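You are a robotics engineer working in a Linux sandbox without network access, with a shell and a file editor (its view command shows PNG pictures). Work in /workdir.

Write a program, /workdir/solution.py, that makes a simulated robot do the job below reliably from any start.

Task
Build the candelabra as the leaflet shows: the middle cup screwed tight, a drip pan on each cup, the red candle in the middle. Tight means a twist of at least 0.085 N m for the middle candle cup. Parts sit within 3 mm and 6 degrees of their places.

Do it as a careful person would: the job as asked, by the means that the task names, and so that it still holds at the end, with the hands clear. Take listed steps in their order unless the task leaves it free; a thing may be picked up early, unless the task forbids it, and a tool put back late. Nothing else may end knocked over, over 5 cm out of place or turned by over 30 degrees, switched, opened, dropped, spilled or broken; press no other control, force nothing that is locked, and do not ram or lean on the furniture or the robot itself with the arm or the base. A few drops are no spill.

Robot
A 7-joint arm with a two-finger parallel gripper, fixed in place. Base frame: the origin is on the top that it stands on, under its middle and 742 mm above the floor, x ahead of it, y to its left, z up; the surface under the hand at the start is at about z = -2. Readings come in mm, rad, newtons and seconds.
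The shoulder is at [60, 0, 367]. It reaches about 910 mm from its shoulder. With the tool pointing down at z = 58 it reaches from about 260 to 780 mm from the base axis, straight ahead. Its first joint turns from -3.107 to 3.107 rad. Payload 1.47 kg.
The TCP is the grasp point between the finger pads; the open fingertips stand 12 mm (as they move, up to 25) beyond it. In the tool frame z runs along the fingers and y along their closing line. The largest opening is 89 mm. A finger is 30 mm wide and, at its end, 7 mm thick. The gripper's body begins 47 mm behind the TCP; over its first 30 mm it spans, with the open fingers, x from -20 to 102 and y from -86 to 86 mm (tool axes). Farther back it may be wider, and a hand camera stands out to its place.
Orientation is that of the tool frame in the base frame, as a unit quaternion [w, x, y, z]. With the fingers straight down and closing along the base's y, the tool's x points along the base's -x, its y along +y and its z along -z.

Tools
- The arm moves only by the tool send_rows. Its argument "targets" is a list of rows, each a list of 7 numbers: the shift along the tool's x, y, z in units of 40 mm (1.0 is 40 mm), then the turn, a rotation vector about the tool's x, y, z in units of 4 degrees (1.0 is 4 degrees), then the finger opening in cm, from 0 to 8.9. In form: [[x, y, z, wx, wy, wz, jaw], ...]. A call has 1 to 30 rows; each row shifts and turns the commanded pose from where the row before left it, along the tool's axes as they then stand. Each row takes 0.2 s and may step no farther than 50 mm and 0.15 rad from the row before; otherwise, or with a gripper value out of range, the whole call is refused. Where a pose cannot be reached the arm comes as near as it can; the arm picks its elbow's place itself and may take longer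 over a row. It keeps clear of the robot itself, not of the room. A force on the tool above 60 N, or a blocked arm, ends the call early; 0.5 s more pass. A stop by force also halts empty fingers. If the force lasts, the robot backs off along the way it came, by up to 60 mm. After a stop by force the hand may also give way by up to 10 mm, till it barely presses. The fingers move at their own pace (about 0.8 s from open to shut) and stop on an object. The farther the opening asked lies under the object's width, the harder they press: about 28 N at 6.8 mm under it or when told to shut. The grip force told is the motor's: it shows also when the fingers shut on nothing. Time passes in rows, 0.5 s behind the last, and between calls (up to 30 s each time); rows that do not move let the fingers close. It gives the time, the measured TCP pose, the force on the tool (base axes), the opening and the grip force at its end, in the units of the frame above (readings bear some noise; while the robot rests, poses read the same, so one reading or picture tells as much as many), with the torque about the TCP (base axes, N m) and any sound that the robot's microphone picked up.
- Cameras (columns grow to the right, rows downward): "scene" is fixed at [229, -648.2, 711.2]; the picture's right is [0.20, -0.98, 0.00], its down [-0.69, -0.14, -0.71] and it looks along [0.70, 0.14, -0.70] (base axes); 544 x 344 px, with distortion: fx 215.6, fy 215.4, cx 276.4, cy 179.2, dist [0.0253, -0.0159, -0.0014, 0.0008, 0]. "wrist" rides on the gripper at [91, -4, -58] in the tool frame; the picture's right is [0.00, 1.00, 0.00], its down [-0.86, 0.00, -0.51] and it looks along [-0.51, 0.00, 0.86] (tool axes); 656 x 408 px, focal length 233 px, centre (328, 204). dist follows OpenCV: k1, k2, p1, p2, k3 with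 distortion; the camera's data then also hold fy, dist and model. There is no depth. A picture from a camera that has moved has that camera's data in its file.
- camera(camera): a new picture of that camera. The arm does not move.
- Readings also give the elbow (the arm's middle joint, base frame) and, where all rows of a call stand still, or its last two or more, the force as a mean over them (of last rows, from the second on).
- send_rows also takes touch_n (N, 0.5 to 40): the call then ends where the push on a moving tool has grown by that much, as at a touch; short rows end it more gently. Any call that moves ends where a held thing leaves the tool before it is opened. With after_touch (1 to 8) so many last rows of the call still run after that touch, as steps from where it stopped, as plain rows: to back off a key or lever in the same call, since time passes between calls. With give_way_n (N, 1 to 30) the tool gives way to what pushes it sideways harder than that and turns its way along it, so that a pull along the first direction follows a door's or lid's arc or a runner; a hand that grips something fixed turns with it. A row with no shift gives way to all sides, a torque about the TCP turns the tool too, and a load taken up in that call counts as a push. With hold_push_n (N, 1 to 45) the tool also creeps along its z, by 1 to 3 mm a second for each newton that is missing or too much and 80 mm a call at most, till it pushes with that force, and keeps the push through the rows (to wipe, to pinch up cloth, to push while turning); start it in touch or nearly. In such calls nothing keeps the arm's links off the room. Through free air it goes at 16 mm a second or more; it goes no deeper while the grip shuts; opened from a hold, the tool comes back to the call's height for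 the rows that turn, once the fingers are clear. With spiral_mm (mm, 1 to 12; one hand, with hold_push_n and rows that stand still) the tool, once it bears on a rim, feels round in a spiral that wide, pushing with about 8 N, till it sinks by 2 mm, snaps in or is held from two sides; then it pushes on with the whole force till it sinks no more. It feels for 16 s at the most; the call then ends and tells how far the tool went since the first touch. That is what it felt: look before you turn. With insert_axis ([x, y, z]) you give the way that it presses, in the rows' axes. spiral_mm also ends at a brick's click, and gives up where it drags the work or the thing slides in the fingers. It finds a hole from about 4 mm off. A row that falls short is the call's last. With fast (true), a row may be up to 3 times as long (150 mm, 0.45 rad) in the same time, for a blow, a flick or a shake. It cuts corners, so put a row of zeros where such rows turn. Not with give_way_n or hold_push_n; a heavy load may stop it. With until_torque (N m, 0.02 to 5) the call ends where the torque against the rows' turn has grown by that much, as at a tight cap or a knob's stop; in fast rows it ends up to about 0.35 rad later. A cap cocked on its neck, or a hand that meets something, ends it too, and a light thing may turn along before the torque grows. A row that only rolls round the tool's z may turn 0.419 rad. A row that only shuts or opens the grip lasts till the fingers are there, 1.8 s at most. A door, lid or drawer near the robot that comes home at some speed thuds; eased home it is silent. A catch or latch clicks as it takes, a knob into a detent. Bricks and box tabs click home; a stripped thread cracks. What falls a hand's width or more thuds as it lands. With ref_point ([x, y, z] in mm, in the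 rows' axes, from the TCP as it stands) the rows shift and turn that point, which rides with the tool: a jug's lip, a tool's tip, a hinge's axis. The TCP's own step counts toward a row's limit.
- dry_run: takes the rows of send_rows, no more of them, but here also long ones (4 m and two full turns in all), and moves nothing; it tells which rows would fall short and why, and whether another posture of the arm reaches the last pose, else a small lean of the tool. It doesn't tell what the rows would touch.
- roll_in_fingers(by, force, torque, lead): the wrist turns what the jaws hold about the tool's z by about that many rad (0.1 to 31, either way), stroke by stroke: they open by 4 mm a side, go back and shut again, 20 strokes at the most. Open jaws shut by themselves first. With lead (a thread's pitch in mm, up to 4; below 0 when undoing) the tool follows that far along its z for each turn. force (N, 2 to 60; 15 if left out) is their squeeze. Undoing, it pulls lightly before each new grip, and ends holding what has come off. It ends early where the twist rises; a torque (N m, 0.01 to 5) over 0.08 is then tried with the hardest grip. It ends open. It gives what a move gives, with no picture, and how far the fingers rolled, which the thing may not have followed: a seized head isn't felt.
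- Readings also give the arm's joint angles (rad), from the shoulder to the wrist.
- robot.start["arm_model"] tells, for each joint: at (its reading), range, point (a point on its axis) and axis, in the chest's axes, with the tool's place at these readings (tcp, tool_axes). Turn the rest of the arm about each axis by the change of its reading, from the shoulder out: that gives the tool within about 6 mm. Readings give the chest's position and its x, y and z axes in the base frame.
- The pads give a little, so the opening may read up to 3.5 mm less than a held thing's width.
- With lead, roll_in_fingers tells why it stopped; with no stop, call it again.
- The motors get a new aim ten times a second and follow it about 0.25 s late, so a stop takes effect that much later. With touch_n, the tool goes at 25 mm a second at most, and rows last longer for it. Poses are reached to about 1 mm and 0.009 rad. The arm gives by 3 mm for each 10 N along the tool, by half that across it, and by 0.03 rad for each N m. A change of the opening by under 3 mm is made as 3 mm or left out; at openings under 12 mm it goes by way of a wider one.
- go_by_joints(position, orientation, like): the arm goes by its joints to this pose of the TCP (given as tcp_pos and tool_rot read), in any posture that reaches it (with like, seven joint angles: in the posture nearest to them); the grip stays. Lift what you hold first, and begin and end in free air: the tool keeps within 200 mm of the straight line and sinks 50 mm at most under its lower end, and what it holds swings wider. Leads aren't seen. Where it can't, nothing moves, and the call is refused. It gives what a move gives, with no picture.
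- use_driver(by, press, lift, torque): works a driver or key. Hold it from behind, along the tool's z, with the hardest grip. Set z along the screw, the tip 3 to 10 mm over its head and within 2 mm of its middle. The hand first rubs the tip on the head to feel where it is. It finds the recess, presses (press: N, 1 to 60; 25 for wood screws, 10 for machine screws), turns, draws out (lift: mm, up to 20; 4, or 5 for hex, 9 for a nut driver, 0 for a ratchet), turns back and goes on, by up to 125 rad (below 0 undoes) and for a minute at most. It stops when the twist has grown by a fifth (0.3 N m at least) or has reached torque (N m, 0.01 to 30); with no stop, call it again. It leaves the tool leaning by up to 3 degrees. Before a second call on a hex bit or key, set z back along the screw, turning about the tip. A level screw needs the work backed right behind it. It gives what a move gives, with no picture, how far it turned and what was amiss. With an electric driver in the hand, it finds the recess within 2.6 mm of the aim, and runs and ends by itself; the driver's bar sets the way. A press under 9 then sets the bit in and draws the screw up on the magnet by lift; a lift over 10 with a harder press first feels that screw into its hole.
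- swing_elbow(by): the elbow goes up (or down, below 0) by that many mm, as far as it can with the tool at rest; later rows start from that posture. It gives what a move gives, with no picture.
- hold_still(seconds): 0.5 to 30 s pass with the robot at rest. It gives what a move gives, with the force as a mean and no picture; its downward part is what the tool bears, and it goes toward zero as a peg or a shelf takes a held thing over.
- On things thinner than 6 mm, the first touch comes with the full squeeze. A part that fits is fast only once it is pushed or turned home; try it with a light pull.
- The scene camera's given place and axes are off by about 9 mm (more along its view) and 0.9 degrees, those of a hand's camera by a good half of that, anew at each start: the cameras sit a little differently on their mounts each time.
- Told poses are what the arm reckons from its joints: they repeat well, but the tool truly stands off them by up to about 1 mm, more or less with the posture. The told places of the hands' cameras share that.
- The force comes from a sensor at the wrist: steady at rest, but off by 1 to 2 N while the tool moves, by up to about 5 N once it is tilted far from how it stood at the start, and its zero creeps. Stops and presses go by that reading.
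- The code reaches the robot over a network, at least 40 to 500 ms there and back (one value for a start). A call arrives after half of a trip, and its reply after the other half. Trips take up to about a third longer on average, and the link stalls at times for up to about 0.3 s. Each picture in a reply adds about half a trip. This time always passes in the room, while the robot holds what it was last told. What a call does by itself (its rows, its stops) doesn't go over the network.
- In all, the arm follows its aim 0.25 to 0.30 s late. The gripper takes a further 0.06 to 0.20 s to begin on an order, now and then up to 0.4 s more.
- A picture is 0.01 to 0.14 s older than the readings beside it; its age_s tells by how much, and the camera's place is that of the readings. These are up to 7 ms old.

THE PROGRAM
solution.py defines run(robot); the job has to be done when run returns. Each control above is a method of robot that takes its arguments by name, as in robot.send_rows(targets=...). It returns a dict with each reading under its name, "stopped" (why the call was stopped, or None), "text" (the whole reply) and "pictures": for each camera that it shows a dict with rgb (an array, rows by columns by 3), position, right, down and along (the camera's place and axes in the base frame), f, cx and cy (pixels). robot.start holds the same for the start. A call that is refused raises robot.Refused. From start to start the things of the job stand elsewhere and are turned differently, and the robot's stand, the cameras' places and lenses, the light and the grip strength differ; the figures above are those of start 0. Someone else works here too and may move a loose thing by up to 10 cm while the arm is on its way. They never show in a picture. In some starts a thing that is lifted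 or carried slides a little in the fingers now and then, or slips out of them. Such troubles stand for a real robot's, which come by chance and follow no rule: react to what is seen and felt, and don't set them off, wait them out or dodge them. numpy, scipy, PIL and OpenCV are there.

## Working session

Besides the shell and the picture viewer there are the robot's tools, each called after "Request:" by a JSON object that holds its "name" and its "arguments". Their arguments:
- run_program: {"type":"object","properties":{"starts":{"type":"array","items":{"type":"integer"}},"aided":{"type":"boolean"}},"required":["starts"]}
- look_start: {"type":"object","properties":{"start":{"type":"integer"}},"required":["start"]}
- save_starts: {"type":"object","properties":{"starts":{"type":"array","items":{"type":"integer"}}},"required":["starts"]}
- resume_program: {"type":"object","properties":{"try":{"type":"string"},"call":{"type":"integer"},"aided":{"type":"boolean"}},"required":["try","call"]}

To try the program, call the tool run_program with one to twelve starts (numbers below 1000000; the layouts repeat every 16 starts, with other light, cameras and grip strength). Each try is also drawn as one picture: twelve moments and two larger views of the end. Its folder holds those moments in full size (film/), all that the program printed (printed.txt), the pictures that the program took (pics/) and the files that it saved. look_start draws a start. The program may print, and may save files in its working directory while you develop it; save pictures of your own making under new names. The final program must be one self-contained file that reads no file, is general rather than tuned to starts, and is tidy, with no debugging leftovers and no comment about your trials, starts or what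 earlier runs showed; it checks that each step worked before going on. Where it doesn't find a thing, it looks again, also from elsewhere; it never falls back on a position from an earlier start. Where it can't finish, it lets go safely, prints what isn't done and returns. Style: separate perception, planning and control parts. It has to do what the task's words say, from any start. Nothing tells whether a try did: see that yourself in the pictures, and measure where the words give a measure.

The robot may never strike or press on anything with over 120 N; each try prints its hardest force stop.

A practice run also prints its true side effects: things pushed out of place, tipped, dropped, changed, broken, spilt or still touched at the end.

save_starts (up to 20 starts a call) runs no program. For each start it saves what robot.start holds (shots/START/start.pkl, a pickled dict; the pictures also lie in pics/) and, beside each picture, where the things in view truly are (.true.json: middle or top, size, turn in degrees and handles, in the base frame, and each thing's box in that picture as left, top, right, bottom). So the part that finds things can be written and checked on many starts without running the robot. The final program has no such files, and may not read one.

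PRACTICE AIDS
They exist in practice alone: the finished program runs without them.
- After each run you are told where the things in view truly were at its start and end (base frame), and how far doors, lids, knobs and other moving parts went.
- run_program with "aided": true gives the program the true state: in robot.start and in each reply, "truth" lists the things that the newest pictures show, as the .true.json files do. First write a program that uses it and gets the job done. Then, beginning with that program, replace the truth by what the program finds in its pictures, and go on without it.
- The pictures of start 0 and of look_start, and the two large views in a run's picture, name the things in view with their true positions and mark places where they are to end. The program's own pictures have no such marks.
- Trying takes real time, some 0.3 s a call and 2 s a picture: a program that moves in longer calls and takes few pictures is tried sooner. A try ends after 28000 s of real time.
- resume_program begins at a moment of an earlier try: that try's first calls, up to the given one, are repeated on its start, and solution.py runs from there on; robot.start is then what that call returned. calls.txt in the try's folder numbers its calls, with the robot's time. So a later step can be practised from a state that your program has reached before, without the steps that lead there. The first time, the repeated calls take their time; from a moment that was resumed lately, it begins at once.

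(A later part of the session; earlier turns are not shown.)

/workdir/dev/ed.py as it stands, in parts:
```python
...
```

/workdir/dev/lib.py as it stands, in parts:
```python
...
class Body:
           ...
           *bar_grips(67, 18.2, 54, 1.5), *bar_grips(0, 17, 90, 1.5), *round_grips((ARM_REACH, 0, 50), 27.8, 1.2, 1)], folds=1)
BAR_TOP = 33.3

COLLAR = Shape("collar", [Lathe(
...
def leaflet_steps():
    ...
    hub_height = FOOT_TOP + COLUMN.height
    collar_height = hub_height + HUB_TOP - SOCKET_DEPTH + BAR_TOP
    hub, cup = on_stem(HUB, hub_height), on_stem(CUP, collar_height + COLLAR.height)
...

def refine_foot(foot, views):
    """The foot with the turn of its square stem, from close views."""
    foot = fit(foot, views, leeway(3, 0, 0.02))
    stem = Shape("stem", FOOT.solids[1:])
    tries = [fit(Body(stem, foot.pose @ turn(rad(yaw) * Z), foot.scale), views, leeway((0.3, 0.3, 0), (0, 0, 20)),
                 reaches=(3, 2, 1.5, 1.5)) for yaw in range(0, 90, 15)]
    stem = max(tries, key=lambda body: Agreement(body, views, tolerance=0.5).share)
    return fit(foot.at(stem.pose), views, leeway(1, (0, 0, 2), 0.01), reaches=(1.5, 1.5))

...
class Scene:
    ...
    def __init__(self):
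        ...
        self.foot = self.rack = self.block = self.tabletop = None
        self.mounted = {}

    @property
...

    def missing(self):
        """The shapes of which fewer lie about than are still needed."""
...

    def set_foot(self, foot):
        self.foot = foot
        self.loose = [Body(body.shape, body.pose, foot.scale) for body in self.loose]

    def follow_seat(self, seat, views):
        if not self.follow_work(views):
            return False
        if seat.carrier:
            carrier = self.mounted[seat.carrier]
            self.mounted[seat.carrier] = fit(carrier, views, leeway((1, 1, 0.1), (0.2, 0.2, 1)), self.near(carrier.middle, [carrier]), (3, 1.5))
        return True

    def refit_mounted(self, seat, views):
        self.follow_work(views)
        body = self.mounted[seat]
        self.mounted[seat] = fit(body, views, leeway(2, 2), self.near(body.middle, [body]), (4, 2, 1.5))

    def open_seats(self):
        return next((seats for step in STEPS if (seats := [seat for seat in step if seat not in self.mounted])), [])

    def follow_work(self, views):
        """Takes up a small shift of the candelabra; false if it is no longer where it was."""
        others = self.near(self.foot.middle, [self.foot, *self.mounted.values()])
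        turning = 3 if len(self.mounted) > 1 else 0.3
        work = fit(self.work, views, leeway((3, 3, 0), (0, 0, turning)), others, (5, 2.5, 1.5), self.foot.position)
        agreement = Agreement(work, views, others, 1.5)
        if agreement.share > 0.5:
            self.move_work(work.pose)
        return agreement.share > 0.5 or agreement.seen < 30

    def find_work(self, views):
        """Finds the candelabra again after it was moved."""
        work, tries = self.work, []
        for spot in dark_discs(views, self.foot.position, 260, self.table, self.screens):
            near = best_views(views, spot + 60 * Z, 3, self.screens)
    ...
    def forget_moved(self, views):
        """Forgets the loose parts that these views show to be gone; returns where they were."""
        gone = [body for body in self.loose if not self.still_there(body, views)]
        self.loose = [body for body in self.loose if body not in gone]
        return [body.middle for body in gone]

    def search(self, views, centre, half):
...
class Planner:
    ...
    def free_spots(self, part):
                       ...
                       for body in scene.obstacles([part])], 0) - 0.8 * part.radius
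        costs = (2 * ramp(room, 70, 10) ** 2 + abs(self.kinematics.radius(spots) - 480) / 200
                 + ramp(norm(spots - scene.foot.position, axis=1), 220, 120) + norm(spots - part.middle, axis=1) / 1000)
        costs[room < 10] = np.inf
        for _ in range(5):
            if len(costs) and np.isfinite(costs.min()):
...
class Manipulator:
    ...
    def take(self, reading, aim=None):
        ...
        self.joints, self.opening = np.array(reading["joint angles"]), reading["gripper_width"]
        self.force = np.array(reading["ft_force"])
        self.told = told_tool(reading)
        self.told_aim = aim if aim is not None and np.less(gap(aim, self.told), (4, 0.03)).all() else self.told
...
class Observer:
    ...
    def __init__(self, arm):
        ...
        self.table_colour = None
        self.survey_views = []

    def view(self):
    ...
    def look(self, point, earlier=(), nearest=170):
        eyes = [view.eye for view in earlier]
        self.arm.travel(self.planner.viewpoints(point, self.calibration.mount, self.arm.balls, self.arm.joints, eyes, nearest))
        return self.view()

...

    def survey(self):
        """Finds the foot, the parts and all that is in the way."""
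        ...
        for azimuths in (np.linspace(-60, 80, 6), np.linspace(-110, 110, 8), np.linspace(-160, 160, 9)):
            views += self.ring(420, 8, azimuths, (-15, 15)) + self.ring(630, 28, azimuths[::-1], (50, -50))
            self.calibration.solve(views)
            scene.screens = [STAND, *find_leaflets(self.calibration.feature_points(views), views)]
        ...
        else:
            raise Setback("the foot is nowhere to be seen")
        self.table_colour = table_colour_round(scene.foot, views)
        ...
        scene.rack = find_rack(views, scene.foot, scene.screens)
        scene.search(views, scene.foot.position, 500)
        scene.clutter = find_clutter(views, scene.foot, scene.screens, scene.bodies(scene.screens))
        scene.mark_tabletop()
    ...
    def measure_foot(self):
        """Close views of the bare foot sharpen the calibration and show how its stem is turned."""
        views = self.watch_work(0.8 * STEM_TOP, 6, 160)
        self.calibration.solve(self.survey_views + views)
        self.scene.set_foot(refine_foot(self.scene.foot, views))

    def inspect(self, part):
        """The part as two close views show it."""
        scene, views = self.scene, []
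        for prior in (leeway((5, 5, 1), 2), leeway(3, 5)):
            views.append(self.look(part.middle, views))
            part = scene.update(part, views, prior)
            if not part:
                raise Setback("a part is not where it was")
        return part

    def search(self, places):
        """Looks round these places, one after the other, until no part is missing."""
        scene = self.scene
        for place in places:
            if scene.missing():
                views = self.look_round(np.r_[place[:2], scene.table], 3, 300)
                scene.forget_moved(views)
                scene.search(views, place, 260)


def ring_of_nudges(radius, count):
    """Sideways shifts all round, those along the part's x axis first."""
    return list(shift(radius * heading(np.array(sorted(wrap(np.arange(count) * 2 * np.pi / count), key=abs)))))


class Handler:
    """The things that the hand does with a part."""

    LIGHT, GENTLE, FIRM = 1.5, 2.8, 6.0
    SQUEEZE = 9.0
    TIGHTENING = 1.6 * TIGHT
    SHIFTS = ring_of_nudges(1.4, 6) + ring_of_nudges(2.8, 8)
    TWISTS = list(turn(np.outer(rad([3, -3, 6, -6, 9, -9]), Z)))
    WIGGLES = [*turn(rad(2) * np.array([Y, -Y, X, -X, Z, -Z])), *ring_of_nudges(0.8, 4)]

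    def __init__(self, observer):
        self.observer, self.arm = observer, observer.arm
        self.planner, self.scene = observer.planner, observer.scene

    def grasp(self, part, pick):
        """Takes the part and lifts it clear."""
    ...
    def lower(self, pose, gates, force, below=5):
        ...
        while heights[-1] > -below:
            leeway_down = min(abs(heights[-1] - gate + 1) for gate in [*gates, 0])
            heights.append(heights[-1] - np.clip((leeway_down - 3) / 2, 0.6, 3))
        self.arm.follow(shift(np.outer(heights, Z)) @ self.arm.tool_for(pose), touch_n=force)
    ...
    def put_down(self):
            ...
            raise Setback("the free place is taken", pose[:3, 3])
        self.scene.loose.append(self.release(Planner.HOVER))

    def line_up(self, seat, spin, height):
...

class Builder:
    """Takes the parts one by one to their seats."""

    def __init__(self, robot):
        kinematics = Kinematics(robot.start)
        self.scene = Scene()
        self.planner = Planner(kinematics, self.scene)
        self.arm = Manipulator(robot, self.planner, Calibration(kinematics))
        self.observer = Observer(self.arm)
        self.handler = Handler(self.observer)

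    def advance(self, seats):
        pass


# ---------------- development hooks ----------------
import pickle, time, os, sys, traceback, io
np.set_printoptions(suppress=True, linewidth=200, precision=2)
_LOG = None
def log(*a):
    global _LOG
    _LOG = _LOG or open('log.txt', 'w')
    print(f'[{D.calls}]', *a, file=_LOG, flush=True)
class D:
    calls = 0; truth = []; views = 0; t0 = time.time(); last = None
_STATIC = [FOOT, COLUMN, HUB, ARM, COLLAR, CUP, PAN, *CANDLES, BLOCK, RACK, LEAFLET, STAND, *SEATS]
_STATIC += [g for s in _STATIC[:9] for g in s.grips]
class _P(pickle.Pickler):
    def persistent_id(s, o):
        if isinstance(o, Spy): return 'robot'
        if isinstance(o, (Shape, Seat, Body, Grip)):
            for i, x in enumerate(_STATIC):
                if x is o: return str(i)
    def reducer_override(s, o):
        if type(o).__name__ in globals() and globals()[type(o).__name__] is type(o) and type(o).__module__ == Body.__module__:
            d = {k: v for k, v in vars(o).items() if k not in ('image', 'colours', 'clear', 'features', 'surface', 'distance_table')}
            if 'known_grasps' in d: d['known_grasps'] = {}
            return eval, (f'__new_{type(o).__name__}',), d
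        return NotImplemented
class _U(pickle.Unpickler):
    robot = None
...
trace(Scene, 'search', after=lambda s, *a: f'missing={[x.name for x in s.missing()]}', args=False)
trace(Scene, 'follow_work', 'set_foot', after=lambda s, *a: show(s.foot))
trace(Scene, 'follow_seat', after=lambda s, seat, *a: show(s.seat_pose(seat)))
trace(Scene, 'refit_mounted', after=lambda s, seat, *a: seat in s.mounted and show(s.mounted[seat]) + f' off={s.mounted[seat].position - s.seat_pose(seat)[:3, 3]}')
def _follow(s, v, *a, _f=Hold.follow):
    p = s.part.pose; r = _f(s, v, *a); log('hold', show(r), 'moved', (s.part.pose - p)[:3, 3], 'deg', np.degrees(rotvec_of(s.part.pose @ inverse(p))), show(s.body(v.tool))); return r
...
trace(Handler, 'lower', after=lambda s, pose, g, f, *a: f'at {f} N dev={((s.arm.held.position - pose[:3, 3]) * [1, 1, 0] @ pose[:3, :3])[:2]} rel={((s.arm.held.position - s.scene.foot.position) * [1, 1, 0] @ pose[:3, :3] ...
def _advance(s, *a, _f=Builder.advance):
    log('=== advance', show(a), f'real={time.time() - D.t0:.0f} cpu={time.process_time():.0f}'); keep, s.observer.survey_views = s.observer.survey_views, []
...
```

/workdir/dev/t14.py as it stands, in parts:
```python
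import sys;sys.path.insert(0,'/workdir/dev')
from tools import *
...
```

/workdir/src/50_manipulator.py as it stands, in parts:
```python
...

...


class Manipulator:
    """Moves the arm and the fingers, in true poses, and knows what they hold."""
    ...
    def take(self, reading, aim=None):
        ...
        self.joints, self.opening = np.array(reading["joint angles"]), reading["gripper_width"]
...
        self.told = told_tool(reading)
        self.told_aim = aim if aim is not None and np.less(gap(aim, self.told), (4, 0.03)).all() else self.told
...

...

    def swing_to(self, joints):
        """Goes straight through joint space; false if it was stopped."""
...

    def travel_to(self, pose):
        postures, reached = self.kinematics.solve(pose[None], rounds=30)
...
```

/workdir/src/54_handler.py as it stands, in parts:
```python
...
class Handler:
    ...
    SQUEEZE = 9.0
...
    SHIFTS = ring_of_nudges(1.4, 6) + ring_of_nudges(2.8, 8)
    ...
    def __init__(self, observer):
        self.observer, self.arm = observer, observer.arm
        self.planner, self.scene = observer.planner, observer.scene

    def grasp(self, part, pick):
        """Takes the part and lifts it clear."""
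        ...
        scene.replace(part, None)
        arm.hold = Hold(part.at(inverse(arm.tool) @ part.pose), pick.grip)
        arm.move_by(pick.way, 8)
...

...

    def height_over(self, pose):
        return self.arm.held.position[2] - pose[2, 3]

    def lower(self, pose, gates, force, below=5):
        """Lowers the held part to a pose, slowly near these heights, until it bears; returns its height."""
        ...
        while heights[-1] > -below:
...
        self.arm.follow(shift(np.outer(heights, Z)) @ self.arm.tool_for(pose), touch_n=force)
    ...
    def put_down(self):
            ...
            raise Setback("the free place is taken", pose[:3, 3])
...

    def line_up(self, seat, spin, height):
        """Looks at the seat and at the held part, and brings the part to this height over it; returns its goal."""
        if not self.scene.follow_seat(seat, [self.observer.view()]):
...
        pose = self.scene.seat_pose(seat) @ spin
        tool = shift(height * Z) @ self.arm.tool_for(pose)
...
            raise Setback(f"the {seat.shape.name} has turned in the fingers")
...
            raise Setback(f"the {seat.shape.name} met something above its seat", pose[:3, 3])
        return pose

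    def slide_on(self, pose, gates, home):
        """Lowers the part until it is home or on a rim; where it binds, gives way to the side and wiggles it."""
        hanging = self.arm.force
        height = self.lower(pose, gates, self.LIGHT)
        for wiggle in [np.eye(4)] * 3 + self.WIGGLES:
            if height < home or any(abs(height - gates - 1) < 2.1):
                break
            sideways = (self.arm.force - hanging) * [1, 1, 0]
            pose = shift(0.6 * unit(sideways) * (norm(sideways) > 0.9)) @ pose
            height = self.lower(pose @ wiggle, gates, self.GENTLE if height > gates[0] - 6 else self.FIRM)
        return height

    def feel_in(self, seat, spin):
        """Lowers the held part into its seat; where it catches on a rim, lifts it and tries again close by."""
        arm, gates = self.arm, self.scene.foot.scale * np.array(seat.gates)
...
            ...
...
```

```bash
cd /workdir && cat > /tmp/p.py <<'E'
import sys; sys.path.insert(0,'/workdir/dev')
from ed import *
between('src/54_handler.py','    def line_up(',None,'''    def line_up(self, seat, spin, height):
        """Looks at the seat and at the held part, and brings the part to this height over it; returns its goal."""
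        if not self.scene.follow_seat(seat, [self.observer.view()]):
            raise Setback("the candelabra is not where it was")
        pose = self.scene.seat_pose(seat) @ spin
        tool = shift(height * Z) @ self.arm.tool_for(pose)
        if gap(tool, self.arm.tool)[1] > rad(5) and angle_between(self.arm.held.axis, pose[:3, 2]) > rad(5):
            raise Setback(f"the {seat.shape.name} has turned in the fingers")
        if not self.arm.move(tool, 5, touch_n=self.GENTLE):
            raise Setback(f"the {seat.shape.name} met something above its seat", pose[:3, 3])
        return pose

    def slide_on(self, pose, gates, home):
        """Lowers the part until it is home or on a rim; where it binds, gives way to the side and wiggles it."""
        hanging = self.arm.force
        height = self.lower(pose, gates, self.LIGHT)
        for wiggle in [np.eye(4)] * 3 + self.WIGGLES:
            if height < home or any(abs(height - gates - 1) < 2.1):
                break
            sideways = (self.arm.force - hanging) * [1, 1, 0]
            pose = shift(0.6 * unit(sideways) * (norm(sideways) > 0.9)) @ pose
            height = self.lower(pose @ wiggle, gates, self.GENTLE if height > gates[0] - 6 else self.FIRM)
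        return height

    def feel_in(self, seat, spin):
        """Lowers the held part into its seat; where it catches on a rim, lifts it and tries again close by."""
        arm, gates = self.arm, self.scene.foot.scale * np.array(seat.gates)
        height, home = gates[0], gates[0] - 4 if seat.shape is CUP else 1.8
        self.line_up(seat, spin, height + 10)
        for nudge in [np.eye(4)] * 2 + self.TWISTS * (seat.shape is HUB) + self.SHIFTS:
            pose = self.line_up(seat, spin @ nudge, height + 3)
            height = self.slide_on(pose, gates, home)
            if height < home:
                self.observer.view()
                if self.height_over(pose) > home + 1.5 or not arm.hold.certain:
                    raise Setback(f"the {seat.shape.name} has given way in the fingers")
                return
            gates += 0.5 * (height + 0.3 - gates) * (abs(height - gates - 1) < 2.1)
            height = min(gates[gates > height - 1], default=height)
            arm.move_by((height + 3 - self.height_over(pose)) * Z, 5)
        raise Setback(f"the {seat.name} does not go in")

    def tighten(self, width):
        """Turns the cup on in small steps; true once the twist, measured at rest, is well above what is asked."""
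        arm = self.arm
        arm.rest()
        slack = arm.twist
        arm.set_jaw(width - self.SQUEEZE)
        for _ in range(16):
            arm.move(arm.aim @ turn(rad(0.6) * Z))
            if tight := abs(arm.twist - slack) >= self.TIGHTENING:
                break
        arm.set_jaw(width + FINGER_ROOM)
        return tight

    def screw(self, seat):
        """Runs the held cup down its thread and tightens it. If it does not come home, it is taken off again."""
        arm, scene = self.arm, self.scene
        hold, lead = arm.hold, scene.foot.scale * THREAD_PITCH
        for _ in range(6):
            if not arm.roll(lead, self.TIGHTENING) and self.tighten(hold.width):
                cup = scene.part_over(seat, [self.observer.view()], 0.3)
                if not cup or scene.misfit(seat, cup) < 1.2:
                    return
                break
        for _ in range(4):
            arm.roll(-lead, 3 * self.TIGHTENING)
            if arm.opening < hold.width + 2:
                arm.set_jaw(hold.width - self.SQUEEZE)
                arm.hold = hold
                raise Setback("the middle cup did not screw home")
        raise Impasse("the middle cup can neither be screwed home nor taken off again")

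    def insert(self, seats):
        """Puts the held part into one of the seats and lets go; false if none of them can be reached."""
        arm, scene, goals = self.arm, self.scene, self.planner.seat_goals(seats)
        placing = self.planner.placing(arm.hold, goals, arm.joints)
        if placing is None:
            return False
        seat, spin, width = seats[placing[0]], placing[1], arm.hold.width
        above = shift(goals.height * Z) @ arm.tool_for(scene.seat_pose(seat) @ spin)
        arm.travel_to(above)
        try:
            self.feel_in(seat, spin)
            part = arm.held.at(scene.seat_pose(seat) @ spin)
            if seat.shape is CUP:
                self.screw(seat)
        except Setback:
            self.planner.shunned.append(arm.tool)
            arm.move_by((above - arm.tool)[2, 3] * Z, 6)
            raise
        self.release(width, goals.height)
        scene.mount(seat, part)
        return True
''')
between('src/54_handler.py','    def release(','    def height_over','''    def release(self, width, height):
        """Opens the fingers and takes them up off a part of this width."""
        self.arm.hold = None
        self.arm.set_jaw(width + FINGER_ROOM)
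        self.arm.move_by(open_way(self.arm.tool, height * Z), 10)

''')
sub('src/54_handler.py','''        self.scene.loose.append(self.release(Planner.HOVER))
''','''        self.scene.loose.append(arm.held)
        self.release(arm.hold.width, Planner.HOVER)
''','TIGHTENING = 1.6 * TIGHT','TIGHTENING = 1.5 * TIGHT','''            leeway_down = min(abs(heights[-1] - gate + 1) for gate in [*gates, 0])
            heights.append(heights[-1] - np.clip((leeway_down - 3) / 2, 0.6, 3))''','''            clear = min(abs(heights[-1] - gate + 1) for gate in [*gates, 0])
            heights.append(heights[-1] - np.clip((clear - 3) / 2, 0.6, 3))''')
sub('src/50_manipulator.py','''class Manipulator:''','''class Impasse(Exception):
    """The job cannot be finished."""


class Manipulator:''','''        self.force = np.array(reading["ft_force"])
''','''        self.force, self.twist = np.array(reading["ft_force"]), reading["torque"][2]
''','''    def swing_to(''','''    def roll(self, lead, torque):
        """Turns what is between the fingers along a thread (back, if the lead is negative); false if it was stopped."""
        self.hold = None
        ran_on = self.take(self.robot.roll_in_fingers(by=15 if lead > 0 else -15, force=20, torque=torque, lead=float(lead)))
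        self.jaw = self.opening
        return ran_on

    def swing_to(''')
E
python3 /tmp/p.py; sed -n '/^def best_views/,/^def leaflet_faces/p;/^class Identifier/,/^def coloured_spots/p' src/34_search.py; sed -n '/^class View/,/def directions/p' src/30_view.py
```

```text
def best_views(views, point, count, screens=()):
    """Near views that show the point from different sides."""
    usable = [v for v in views if v.frames(v.project(point), 12) and not v.hidden(point[None], [*screens, *v.hand], -3)[0]]
    chosen = []

    def merit(view):
        novelty = min([0.6] + [angle_between(view.eye - point, other.eye - point) for other in chosen])
        return np.sqrt(novelty + 0.02) / norm(view.eye - point)

    while usable and len(chosen) < count:
        chosen.append(max(usable, key=merit))
        usable.remove(chosen[-1])
    return chosen


def likeliest(bodies, views, others, least):
    """The body with the most evidence in the views, if they bear out enough of it."""
    judged = [(Agreement(body, views, others), body) for body in bodies]
    judged = [(agreement.evidence, body) for agreement, body in judged if agreement.share > least]
    return max(judged, key=lambda pair: pair[0])[1] if judged else None


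def leaflet_faces(pose, across, views):
class Identifier:
    """Works out which part, lying how, makes a coloured spot."""

    def __init__(self, views, foot, screens):
        self.views, self.screens = views, screens
        self.table, self.scale = foot.position[2], foot.scale
        self.masks = {view: view.uncovered([foot, *screens]) for view in views}
        self.random = np.random.default_rng(0)

    def colour_scores(self, shape, poses, views):
        """For each pose: how well the pictures' colours suit the shape there, and it keeps above the table."""
        scores, lowest = [], np.inf
        for solid in (s for s in shape.solids if s.colour is not None):
            points = solid.surface(4.0)
            points = points[np.linspace(0, len(points) - 1, 41).astype(int)]
            points = apply_each(poses, self.scale * apply(solid.pose, points))
            lowest = np.minimum(lowest, points[..., 2].min(1))
            for view in views:
                pixels = view.project(points)
                scores.append(np.where(sample(self.masks[view], pixels), view.colour_at(pixels, solid.colour), 0.4).mean(1))
        return np.mean(scores, 0) - 0.02 * np.maximum(self.table - 2 - lowest, 0)

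    def climb(self, shape, poses, spot, views, freedom):
        """The best of the poses after some random improvement, and its score."""
        poses = poses[np.argsort(-self.colour_scores(shape, poses, views))[:6]]
        for size in (1, 1, 0.5, 0.5):
            steps = self.random.normal(size=(2, 20 * len(poses), 3)) * size
            steps[:, :len(poses)] = 0
            moves = shift(spot + steps[0] * [3, 3, 3 * freedom]) @ turn(0.1 * steps[1] * [freedom, freedom, 1])
            tries = moves @ shift(-spot) @ np.tile(poses, (20, 1, 1))
            scores = self.colour_scores(shape, tries, views).reshape(20, -1)
            poses = tries.reshape(20, -1, 4, 4)[scores.argmax(0), np.arange(len(poses))]
        return poses[scores.max(0).argmax()], scores.max()

    def guesses(self, shape, spot, views, unusual):
        """Bodies to start fitting from: in the shape's rests, or else in any pose at all."""
        first = shape.solids[0]
        anchor = shift(-self.scale * apply(first.pose, (first.low + first.high) / 2))
        if unusual:
            rotations = Rotation.random(2500 if shape is ARM else 200, random_state=self.random)
            families = np.split(shift(spot) @ frame(rotations.as_matrix()) @ anchor, 2)
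        else:
            families = []
            for rest in shape.rests:
                lift = self.table - Body(shape, rest @ anchor, self.scale).surface[:, 2].min()
                if abs(lift + 8 - spot[2]) < 20 + shape.height / 2:
                    yaws = turn(np.outer(rad(np.arange(0, 360, 1.5)), Z))
                    offsets = self.random.uniform(-1, 1, (len(yaws), 3)) * [1, 1, 0] * max(2 * first.high[0] - 24, 4)
                    families.append(shift([*spot[:2], lift] + offsets) @ yaws @ rest @ anchor)
        for family in families:
            pose, score = self.climb(shape, family, spot, views, float(unusual))
            body = Body(shape, pose, self.scale)
            yield score, body
            if shape is not ARM and (unusual or abs(body.axis[2]) < 0.9):
                yield score, body.at(turned_about(pose, np.pi * (pose[:3, 0] if unusual else Z), body.middle))

    def supported(self, body, others):
        lowest = body.surface[:, 2].min() - self.table
        return lowest > -5 and min([lowest - 3] + [other.distance(body.surface).min() for other in others]) < 5

    def identify(self, spot, shapes, others):
        views = best_views(self.views, spot, 4, self.screens)
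        if len(views) < 2:
            return None
        others = [*self.screens, *(b for b in others if norm(b.middle - spot) < b.radius + 120)]
        least = 0.55 if shapes[0] in CANDLES else 0.65
        judged = []
        for unusual, enough in ((False, least + 0.12), (True, least)):
            guesses = [guess for shape in shapes for guess in self.guesses(shape, spot, views[:3], unusual)]
            bar = max([0.3] + [0.6 * score for score, _ in guesses])
            for body in (body for score, body in guesses if score > bar):
                around = list(others)
                if body.shape in CANDLES and body.axis[2] > 0.97:
                    around.append(Body(SLEEVE, shift([*body.position[:2], self.table]), self.scale))
                prior = leeway(5, 10) if unusual or body.shape is ARM else leeway((5, 5, 3), (2, 2, 15))
                for reaches in ((5, 3.5), (2.5, 1.5)):
                    body = fit(turned_to_sockets(body, views) if body.shape is HUB else body, views, prior, around, reaches)
                agreement = Agreement(body, views, around)
                if agreement.share > least and self.supported(body, around):
                    judged.append(((agreement.share - least + 0.05 * (1 - unusual)) * agreement.seen, agreement.share, body))
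            _, share, body = max(judged, key=lambda entry: entry[0], default=(0, 0, None))
            if share > enough:
                return body
        return None


def turned_to_sockets(hub, views):
    """The hub turned about its axis so that its sockets lie on the dark spots of its top."""
    poses = hub.pose @ turn(np.outer(rad(np.arange(-45, 45, 2)), Z))
    sockets = apply_each(poses, hub.scale * np.vstack([apply(s, grid([-2, 2], [-2, 2], [0])) for s in SOCKETS]))
    light = sum(np.log(sample(view.image, view.project(sockets))[..., 0] + 10).mean(1) for view in views)
    return hub.at(poses[light.argmin()])


def coloured_spots(views, centre, half, foot, screens):
class View:
    """A picture of the wrist camera, and where the camera and the hand stood."""

    def __init__(self, picture, joints, opening):
        self.rgb, self.focal = picture["rgb"], picture["f"]
        self.centre = np.array([picture["cx"], picture["cy"]]) - 0.5
        self.told = axes_frame(picture["down"], picture["along"], picture["position"])
        self.joints, self.opening = joints, opening
        self.camera = self.tool = self.held = None
        self.table_colour = np.array([190.0, 175.0, 150.0])

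    @property
    def eye(self):
        return self.camera[:3, 3]

    @cached_property
    def hand(self):
        return [fingers_at(self.tool, self.opening)]

    def project(self, points):
        local = (points - self.eye) @ self.camera[:3, :3]
        return self.centre + self.focal * local[..., :2] / np.maximum(local[..., 2:], 1.0)

    def directions(self, pixels):
```

```bash
cd /workdir && cat > /tmp/p.py <<'E'
import sys; sys.path.insert(0,'/workdir/dev')
from ed import *
sub('src/54_handler.py','''gap(tool, self.arm.tool)[1] > rad(5) and angle_between''','''gap(tool, self.arm.tool)[1] > rad(22) or angle_between''',
'''            if height < home:
                self.observer.view()
                if self.height_over(pose) > home + 1.5 or not arm.hold.certain:
                    raise Setback(f"the {seat.shape.name} has given way in the fingers")
                return
''','''            if height < home:
                in_place = self.scene.follow_work([self.observer.view()])
                if not (in_place and arm.hold.certain and -6 < self.height_over(pose) < home + 1.5):
                    raise Setback(f"the {seat.shape.name} does not bear on its seat")
                return
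''','force, below=5','force, below=7','''        scene.mount(seat, part)
''','''        scene.mounted[seat] = part
        scene.unchecked.append(seat)
''','arm.hold = Hold(part.at(inverse(arm.tool) @ part.pose), pick.grip)','arm.hold = Hold(part.at(inverse(arm.tool) @ part.pose), pick.grip)')
sub('src/22_parts.py','BAR_TOP = 33.3\n','BAR_OVER_HUB = 7.8\n')
sub('src/24_leaflet.py','HUB_TOP - SOCKET_DEPTH + BAR_TOP','HUB_TOP + BAR_OVER_HUB')
sub('src/36_scene.py','''        self.mounted = {}
''','''        self.mounted, self.unchecked = {}, []
        self.work_lost = self.stem_known = False
''','''        return agreement.share > 0.5 or agreement.seen < 30
''','''        self.work_lost = agreement.share <= 0.5 and agreement.seen >= 30
        return not self.work_lost
''','''            self.move_work(work.pose)
        return work is not None
''','''            self.move_work(work.pose)
            self.work_lost, self.stem_known = False, len(self.mounted) > 1
        return work is not None
''')
between('src/36_scene.py','    def follow_seat','    def open_seats','''    def follow_seat(self, seat, views):
        """Takes up small shifts of the candelabra and of the part that has the seat; false if they are gone."""
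        if not self.follow_work(views):
            return False
        if seat.carrier:
            carrier = self.mounted[seat.carrier]
            prior = leeway((1, 1, 0.1), (0.2, 0.2, 1)) if len(views) == 1 else leeway(1, 1)
            self.mounted[seat.carrier] = fit(carrier, views, prior, self.near(carrier.middle, [carrier]), (3, 1.5))
        return True

    def part_over(self, seat, views, freedom=2.0):
        """The part that was put into the seat, where the views show it: in the seat or above it; else None."""
        part = self.mounted.get(seat) or Body(seat.shape, self.seat_pose(seat), self.foot.scale)
        others = self.near(part.middle, [part])
        tries = [fit(part.at(shift(height * Z) @ part.pose), views, leeway((freedom, freedom, 2), freedom), others, (4, 2, 1.5, 1.5))
                 for height in np.arange(0, seat.gates[0] + 3, 5)]
        return likeliest(tries, views, others, 0.45)

    def misfit(self, seat, part):
        """How far a part is from its seat, where 1 is four fifths of what the task allows."""
        seated = part.at(self.seat_pose(seat))
        return max(norm(part.middle - seated.middle) / 2.4, angle_between(part.axis, seated.axis) / rad(4.8))

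    def under_arms(self):
        """The loose parts that the arms, once mounted, would keep the hand from."""
        arms = [Body(ARM, self.seat_pose(seat), self.foot.scale) for seat in SEATS if seat.shape is ARM]
        shadow = cKDTree(np.vstack([arm.surface[:, :2] for arm in arms]))
        return [part for part in self.loose if part.shape is not ARM and shadow.query(part.middle[:2])[0] < 48]

''')
sub('src/36_scene.py','''    def set_foot(self, foot):
        self.foot = foot
        self.loose = [Body(body.shape, body.pose, foot.scale) for body in self.loose]
''','''    def measure_foot(self, views):
        self.foot, self.stem_known = refine_foot(self.foot, views, list(self.mounted.values())), True
        self.loose = [Body(body.shape, body.pose, self.foot.scale) for body in self.loose]
''','''        """Forgets the loose parts that these views show to be gone; returns where they were."""
        gone = [body for body in self.loose if not self.still_there(body, views)]
        self.loose = [body for body in self.loose if body not in gone]
        return [body.middle for body in gone]
''','''        self.loose = [body for body in self.loose if self.still_there(body, views)]

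    def adopt_seated(self):
        """A loose part that is found to sit in its seat counts as mounted."""
        for seat, part in itertools.product(self.open_seats(), self.loose):
            if part.shape is seat.shape is not CUP and self.misfit(seat, part) < 1:
                self.mounted[seat] = part
                self.unchecked.append(seat)
                self.replace(part, None)
''')
sub('src/34_search.py','def refine_foot(foot, views):','def refine_foot(foot, views, others):','leeway(3, 0, 0.02))','leeway(3, 0, 0.02), others)',
'''                 reaches=(3, 2, 1.5, 1.5)) for yaw''','''                 others, (3, 2, 1.5, 1.5)) for yaw''','Agreement(body, views, tolerance=0.5)','Agreement(body, views, others, 0.5)',
'leeway(1, (0, 0, 2), 0.01), reaches=(1.5, 1.5))','leeway(1, (0, 0, 2), 0.01), others, (1.5, 1.5))')
sub('src/44_grasps.py','''        costs = (2 * ramp(room, 70, 10) ** 2 + abs(self.kinematics.radius(spots) - 480) / 200
                 + ramp(norm(spots - scene.foot.position, axis=1), 220, 120) + norm(spots - part.middle, axis=1) / 1000)
        costs[room < 10] = np.inf
''','''        from_foot = norm(spots - scene.foot.position, axis=1) / scene.foot.scale
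        costs = (2 * ramp(room, 70, 10) ** 2 + abs(self.kinematics.radius(spots) - 480) / 200
                 + ramp(from_foot, 220, 120) + norm(spots - part.middle, axis=1) / 1000)
        costs[(room < 10) | (from_foot < 160)] = np.inf
''')
sub('src/50_manipulator.py','''    def travel_to(''','''    def climb(self, level):
        """Takes the whole hand up above this level."""
        posture = self.planner.space().climb(self.joints, self.balls, level)
        if posture is None or not self.swing_to(posture):
            self.move_by(max(level + 30 - self.tool[2, 3], 0) * Z, 10, touch_n=2 * self.GUARD)

    def travel_to(''')
sub('src/52_observer.py','''        eyes = [view.eye for view in earlier]
        self.arm.travel(self.planner.viewpoints(point, self.calibration.mount, self.arm.balls, self.arm.joints, eyes, nearest))
''','''        """A view of the point from another side than these, past the fingers and what they hold."""
        arm, eyes = self.arm, [view.eye for view in earlier]
        sight = self.calibration.mount @ turn(rad(18 if arm.hold else 8 if arm.opening < 80 else 0) * X)
        arm.travel(self.planner.viewpoints(point, sight, arm.balls, arm.joints, eyes, nearest))
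''','''            views += self.ring(420, 8, azimuths, (-15, 15)) + self.ring(630, 28, azimuths[::-1], (50, -50))
''','''            views += self.overview(azimuths)
''','''    def survey(self):''','''    def overview(self, azimuths):
        return self.ring(420, 8, azimuths, (-15, 15)) + self.ring(630, 28, azimuths[::-1], (50, -50))

    def survey(self):''','''            raise Setback("the foot is nowhere to be seen")''','''            raise Impasse("the foot is nowhere to be seen")''',
'''        scene.search(views, scene.foot.position, 500)
''','''        self.hints = scene.search(views, scene.foot.position, 500)
''','''        self.survey_views = []
''','''        self.survey_views, self.hints = [], []
''','''        self.calibration.solve(self.survey_views + views)
        self.scene.set_foot(refine_foot(self.scene.foot, views))
''','''        if self.survey_views:
            self.calibration.solve(self.survey_views + views)
            self.survey_views = []
        self.scene.measure_foot(views)
''','Close views of the bare foot sharpen','Close views of the foot sharpen')
between('src/52_observer.py','    def inspect(',None,'''    def inspect(self, part):
        """The part as two close views show it."""
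        place, views = part.middle, []
        for prior in (leeway((5, 5, 1), 2), leeway(3, 5)):
            views.append(self.look(part.middle, views))
            part = self.scene.update(part, views, prior)
            if not part:
                raise Setback("a part is not where it was", place)
        return part

    def review(self, place):
        """Looks at what has changed round this place."""
        scene = self.scene
        views = self.look_round(np.r_[place[:2], scene.table + 20], 4, 280)
        if scene.follow_work(views):
            scene.forget_moved(views)
            scene.search(views, place, 260)
            scene.adopt_seated()

    def search(self):
        """Looks for missing parts: closely at a spot that could not be made out, or else all over the table again."""
        scene = self.scene
        self.hints = [spot for spot in self.hints if not scene.explains(spot)]
        if self.hints:
            spot = self.hints[0]
            self.hints = [other for other in self.hints[:8] if norm(other - spot) > 100]
            self.review(spot)
            return
        self.arm.climb(self.SURVEY_HEIGHT - 50)
        middle = np.degrees(self.kinematics.azimuth(scene.foot.position)) + self.planner.random.uniform(-12, 12)
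        views = self.overview(middle + np.linspace(-80, 80, 7))
        if scene.follow_work(views):
            scene.forget_moved(views)
            self.hints = scene.search(views, scene.foot.position, 650)

    def confirm(self, seat):
        """Checks from two or more sides that a part sits in its seat; if it does not, it counts as loose again."""
        scene, views = self.scene, []
        place = scene.mounted[seat].middle
        while len(views) < 4:
            views.append(self.look(place, views))
            if not (scene.follow_work(views[-1:]) and scene.follow_seat(seat, views)):
                return
            part = scene.part_over(seat, views) if len(views) > 1 else None
            if part and scene.misfit(seat, part) < 0.6 + 0.15 * len(views):
                scene.mounted[seat] = part
                scene.unchecked.remove(seat)
                return
        del scene.mounted[seat]
        scene.unchecked.remove(seat)
        scene.replace(None, part)
        raise Setback(f"the {seat.name} does not sit in its place", None if part else place)

    def inspect_work(self):
        """Looks the finished candelabra over; true if no pan or candle needs a closer look."""
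        scene, views = self.scene, self.watch_work(STUD_TOP, 4, 260)
        for seat in (seat for seat in SEATS if seat.shape in (PAN, *CANDLES)):
            part = scene.follow_seat(seat, views) and scene.part_over(seat, views)
            if not part or scene.misfit(seat, part) > 1.2:
                scene.unchecked.append(seat)
''')
sub('src/52_observer.py','"""Looks the finished candelabra over; true if no pan or candle needs a closer look."""','"""Looks the finished candelabra over, and notes the pans and candles that need a closer look."""')
open('/workdir/src/56_builder.py','w').write('''class Builder:
    """Decides what is to be done next, until the candelabra is built."""

    PATIENCE = 45

    def __init__(self, robot):
        kinematics = Kinematics(robot.start)
        self.scene = Scene()
        self.planner = Planner(kinematics, self.scene)
        self.arm = Manipulator(robot, self.planner, Calibration(kinematics))
        self.observer = Observer(self.arm)
        self.handler = Handler(self.observer)
        self.doubts, self.fetches, self.insertions_left = [], 0, 0
        self.clearings_left, self.inspected = 8, False

    def choose_pick(self, part, seats):
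        """Straight to a seat, unless that is awkward and the part can first be set down handier."""
        direct = self.planner.pick(part, self.planner.seat_goals(seats)) if seats else None
        if direct and direct.cost < 3.5 + self.fetches:
            return direct
        aside = self.planner.pick_to_put_down(part)
        return aside if not direct or aside and aside.cost + 1 < direct.cost else direct

    def fetch(self, parts, seats):
        """Takes one of the parts, the nearest to the foot first, to put it into one of the seats or else aside."""
        parts = sorted(parts, key=lambda part: norm(part.middle - self.scene.foot.position))
        part = self.handler.last_put_down if self.handler.last_put_down in parts else parts[self.fetches // 2 % len(parts)]
        self.fetches += 1
        part = self.observer.inspect(part)
        part = self.scene.replace(part, self.planner.squared_up(part))
        pick = self.choose_pick(part, seats)
        if not pick:
            raise Setback(f"there is no way to take the {part.shape.name}")
        self.insertions_left = 3 if pick.goals.seats else 0
        self.handler.grasp(part, pick)

    def deliver(self, seats):
        """Puts the held part into a seat or, failing that, down on the table."""
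        self.insertions_left -= 1
        if not (self.insertions_left >= 0 and self.arm.hold.certain and self.handler.insert(seats)):
            self.handler.put_down()

    def advance(self):
        """Does the next thing that is due; false if there is none."""
        scene, observer, seats = self.scene, self.observer, self.scene.open_seats()
        if scene.work_lost:
            observer.find_work()
        elif self.doubts:
            observer.review(self.doubts.pop())
        elif scene.unchecked:
            observer.confirm(scene.unchecked[0])
        elif not seats:
            if self.inspected:
                return False
            observer.inspect_work()
            self.inspected = True
        elif not scene.stem_known:
            observer.measure_foot()
        elif self.arm.hold:
            self.deliver(seats)
        elif scene.missing() and observer.hints or not scene.lying(seats[0].shape):
            observer.search()
        elif seats[0].shape is ARM and self.clearings_left and scene.under_arms():
            self.clearings_left -= 1
            self.fetch(scene.under_arms(), [])
            self.fetches = 0
        else:
            self.fetch(scene.lying(seats[0].shape), seats)
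        return True

    def build(self):
        self.observer.survey()
        most, idle = 0, 0
        while idle < self.PATIENCE:
            try:
                if not self.advance():
                    return
            except Setback as setback:
                print(f"Trying again: {setback}.")
                self.doubts += [setback.place] * (setback.place is not None)
            idle += 1
            if len(self.scene.mounted) > most and not self.scene.unchecked:
                most, idle, self.fetches = len(self.scene.mounted), 0, 0
        raise Impasse("too many tries have failed")

    def withdraw(self):
        """Sets down what the hand still holds and takes the hand clear."""
        for _ in range(4):
            try:
                if self.arm.hold:
                    self.handler.put_down()
                self.arm.climb(self.scene.skyline + 120)
                return
            except Setback as setback:
                print(f"Trying again: {setback}.")


def run(robot):
    builder = Builder(robot)
    try:
        builder.build()
        print("The candelabra is built, and each part was seen to sit in its place.")
    except (Impasse, robot.Refused) as trouble:
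        undone = [seat.name for seat in SEATS if seat not in builder.scene.mounted or seat in builder.scene.unchecked]
        print(f"Stopped: {trouble}. Not done: {', '.join(undone) or 'the last inspection'}.")
    if builder.scene.foot:
        builder.withdraw()
''')
sub('src/36_scene.py','''    def missing(self):''','''    def lying(self, shape):
        return [body for body in self.loose if body.shape is shape]

    def missing(self):''')
sub('src/54_handler.py','''        self.scene.loose.append(arm.held)
''','''        self.last_put_down = self.scene.replace(None, arm.held)
''','''        self.planner, self.scene = observer.planner, observer.scene
''','''        self.planner, self.scene = observer.planner, observer.scene
        self.last_put_down = None
''')
# debug hooks
sub('dev/debug.py',"'follow_work', 'set_foot'","'follow_work', 'measure_foot'")
between('dev/debug.py',"trace(Scene, 'refit_mounted'",'def _follow','''def _over(s, seat, views, *a, _f=Scene.part_over):
    p = _f(s, seat, views, *a)
    if p:
        q = p.at(s.seat_pose(seat)); log('SEAT', seat.name, len(views), f'share={Agreement(p, views, s.near(p.middle, [s.mounted.get(seat)])).share:.2f} misfit={s.misfit(seat, p):.2f} off={(p.middle - q.middle) @ q.pose[:3, :3]} deg={np.degrees(angle_between(p.axis, q.axis)):.1f}', vs_truth(p))
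    else: log('SEAT', seat.name, len(views), None)
    return p
Scene.part_over = _over
''')
between('dev/debug.py','def _advance',None,'''trace(Observer, 'review', 'search', 'find_work', 'confirm', args=False)
trace(Builder, 'fetch', 'deliver', args=False)
def _advance(s, _f=Builder.advance):
    log('=== advance', show(s.scene.open_seats()[:1]), f'real={time.time() - D.t0:.0f} cpu={time.process_time():.0f}'); keep, s.observer.survey_views = s.observer.survey_views, []
    dump(s, f'v/state{D.calls}.pkl'); s.observer.survey_views = keep
    return _f(s)
Builder.advance = _advance
_run = run
def run(robot):
    try: _run(Spy(robot))
    except Exception as e: log(traceback.format_exc()); print('CRASH', repr(e))
def resume(robot, path):
    r = Spy(robot); b = undump(path, r); b.observer.survey = lambda: None
    b.observer.survey = int; b.arm.rest(); return b
''')
E
python3 /tmp/p.py; dev/build.sh dev/lib.py dev/debug.py; dev/build.sh solution.py dev/debug.py; python3 -c "import solution"
```

```text
(no output)
```

Request:
{"name": "run_program", "arguments": {"starts": [0,7], "aided": true}}

```text
start 0: the program ran to its end; ended at 1810 s after 885 calls; force stops 0; side effects: none; picture: runs/022_start0/film.png
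truly, at the start (base frame, mm): candelabra foot middle [608.0, -259.0, 72.0], turned 98.0 degrees; wooden column middle [750.0, -273.0, 21.0], turned -53.0 degrees; brass hub middle [492.0, -137.0, 14.0], turned 52.0 degrees; candle arm middle [414.0, -546.0, 32.0], turned -28.0 degrees; candle arm middle [427.0, -265.0, 32.0], turned 136.0 degrees; candle arm middle [610.0, -512.0, 32.0], turned -119.0 degrees; candle arm middle [316.0, -330.0, 9.0], turned -24.0 degrees; flanged wooden collar middle [532.0, -56.0, 14.0], turned 117.0 degrees; drip pan middle [646.0, -373.0, 6.0], turned -23.0 degrees; green candle middle [692.0, 51.0, 63.0], turned 101.0 degrees; drip pan middle [827.0, -171.0, 6.0], turned 19.0 degrees; green candle middle [720.0, 92.0, 63.0], turned 177.0 degrees; drip pan middle [883.0, -49.0, 6.0], turned 131.0 degrees; green candle middle [748.0, 133.0, 63.0], turned -75.0 degrees; drip pan middle [710.0, -140.0, 6.0], turned 162.0 degrees; green candle middle [636.0, -31.0, 63.0], turned -93.0 degrees
truly, at the end (base frame, mm): candelabra foot middle [606.0, -259.0, 72.0], turned 98.0 degrees; wooden column middle [606.0, -259.0, 38.0], turned -60.0 degrees; brass hub middle [606.0, -259.0, 76.0], turned 8.0 degrees; candle arm middle [598.0, -195.0, 96.0], turned 98.0 degrees; candle arm middle [615.0, -324.0, 93.0], turned -82.0 degrees; candle arm middle [671.0, -251.0, 93.0], turned 8.0 degrees; candle arm middle [316.0, -330.0, 9.0], turned -24.0 degrees; drip pan middle [792.0, 46.0, 6.0], turned 13.0 degrees; green candle middle [692.0, 51.0, 63.0], turned 101.0 degrees; drip pan middle [827.0, -171.0, 6.0], turned 19.0 degrees; green candle middle [720.0, 92.0, 63.0], turned 177.0 degrees; drip pan middle [883.0, -49.0, 6.0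], turned 131.0 degrees; green candle middle [748.0, 133.0, 63.0], turned -75.0 degrees; drip pan middle [710.0, -140.0, 6.0], turned 162.0 degrees; green candle middle [636.0, -31.0, 63.0], turned -93.0 degrees; drip pan middle [770.0, -44.0, 6.0], turned 135.0 degrees
ake the arm.
Trying again: there is no way to take the arm.
Trying again: there is no way to take the arm.
Trying again: there is no way to take the arm.
Trying again: there is no way to take the arm.
Trying again: there is no way to take the arm.
Trying again: there is no way to take the arm.
Trying again: there is no way to take the arm.
Trying again: there is no way to take the arm.
Trying again: there is no way to take the arm.
Trying again: there is no way to take the arm.
Trying again: there is no way to take the arm.
Trying again: there is no way to take the arm.
Trying again: there is no way to take the arm.
Trying again: there is no way to take the arm.
Trying again: there is no way to take the arm.
Trying again: there is no way to take the arm.
Trying again: there is no way to take the arm.
Trying again: there is no way to take the arm.
Trying again: there is no way to take the arm.
Trying again: there is no way to take the arm.
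Trying again: there is no way to take the arm.
Trying again: there is no way to take the arm.
Trying again: there is no way to take the arm.
Trying again: there is no way to take the arm.
Trying again: there is no way to take the arm.
Trying again: there is no way to take the arm.
Trying again: there is no way to take the arm.
Trying again: there is no way to take the arm.
Trying again: there is no way to take the arm.
Trying again: there is no way to take the arm.
Trying again: there is no way to take the arm.
Trying again: there is no way to take the arm.
Trying again: there is no way to take the arm.
Trying again: there is no way to take the arm.
Trying again: there is no way to take the arm.
Trying again: there is no way to take the arm.
Trying again: there is no way to take the arm.
Trying again: there is no way to take the arm.
Trying again: there is no way to take the arm.
Trying again: there is no way to take the arm.
Trying again: there is no way to take the arm.
Trying again: there is no way to take the arm.
Trying again: there is no way to take the arm.
Trying again: there is no way to take the arm.
Trying again: there is no way to take the arm.
Stopped: too many tries have failed. Not done: first arm, collar, middle cup, drip pan on the first arm, drip pan on the second arm, drip pan on the third arm, drip pan on the fourth arm, drip pan on the middle cup, green candle on the first arm, green candle on the second arm, green candle on the third arm, green candle on the fourth arm, red candle on the middle cup.

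start 7: the program ran to its end; ended at 2198 s after 1347 calls; force stops 0; side effects: none; picture: runs/022_start7/film.png
truly, at the start (base frame, mm): candelabra foot middle [389.0, 87.0, 61.0], turned -34.0 degrees; wooden column middle [568.0, -151.0, 14.0], turned 153.0 degrees; brass hub middle [545.0, -8.0, 7.0], turned -34.0 degrees; candle arm middle [351.0, -19.0, 24.0], turned 138.0 degrees; candle arm middle [366.0, -376.0, 24.0], turned -114.0 degrees; candle arm middle [186.0, -156.0, 24.0], turned -23.0 degrees; candle arm middle [291.0, -117.0, 33.0], turned -129.0 degrees; flanged wooden collar middle [589.0, -94.0, 7.0], turned -115.0 degrees; drip pan middle [684.0, 1.0, 0.0], turned 3.0 degrees; green candle middle [567.0, 245.0, 52.0], turned 150.0 degrees; drip pan middle [793.0, 182.0, 0.0], turned 13.0 degrees; green candle middle [608.0, 265.0, 52.0], turned -54.0 degrees; drip pan middle [762.0, 291.0, 0.0], turned -125.0 degrees; green candle middle [649.0, 285.0, 52.0], turned -45.0 degrees; drip pan middle [625.0, 144.0, 0.0], turned -162.0 degrees; green candle middle [485.0, 205.0, 52.0], turned -107.0 degrees
truly, at the end (base frame, mm): candelabra foot middle [389.0, 88.0, 61.0], turned -33.0 degrees; wooden column middle [388.0, 88.0, 29.0], turned -179.0 degrees; brass hub middle [389.0, 88.0, 65.0], turned 57.0 degrees; candle arm middle [338.0, 121.0, 81.0], turned 147.0 degrees; candle arm middle [421.0, 138.0, 83.0], turned 57.0 degrees; candle arm middle [355.0, 37.0, 81.0], turned -123.0 degrees; candle arm middle [439.0, 55.0, 83.0], turned -33.0 degrees; flanged wooden collar middle [495.0, -48.0, 7.0], turned -101.0 degrees; drip pan middle [684.0, 1.0, 0.0], turned 3.0 degrees; green candle middle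 [567.0, 245.0, 52.0], turned 150.0 degrees; drip pan middle [793.0, 182.0, 0.0], turned 13.0 degrees; green candle middle [608.0, 265.0, 52.0], turned -54.0 degrees; drip pan middle [762.0, 291.0, 0.0], turned -125.0 degrees; green candle middle [649.0, 285.0, 52.0], turned -45.0 degrees; drip pan middle [625.0, 144.0, 0.0], turned -162.0 degrees; green candle middle [560.0, 62.0, 47.0], turned -125.0 degrees
Trying again: the second arm does not sit in its place.
Trying again: the fingers missed the collar.
Trying again: the fingers missed the collar.
Trying again: the fingers missed the collar.
Trying again: the collar was moved.
Trying again: the fingers missed the collar.
Trying again: the fingers missed the collar.
Trying again: the fingers missed the collar.
Trying again: the fingers missed the collar.
Trying again: the fingers missed the collar.
Trying again: the fingers missed the collar.
Trying again: the fingers missed the collar.
Trying again: the collar left the fingers.
Trying again: the collar left the fingers.
Trying again: the fingers missed the collar.
Trying again: the collar left the fingers.
Trying again: the collar left the fingers.
Trying again: the fingers missed the collar.
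Trying again: the fingers missed the collar.
Trying again: the fingers missed the collar.
Trying again: the fingers missed the collar.
Trying again: the collar left the fingers.
Trying again: the fingers missed the collar.
Trying again: the collar left the fingers.
Stopped: too many tries have failed. Not done: collar, middle cup, drip pan on the first arm, drip pan on the second arm, drip pan on the third arm, drip pan on the fourth arm, drip pan on the middle cup, green candle on the first arm, green candle on the second arm, green candle on the third arm, green candle on the fourth arm, red candle on the middle cup.
```

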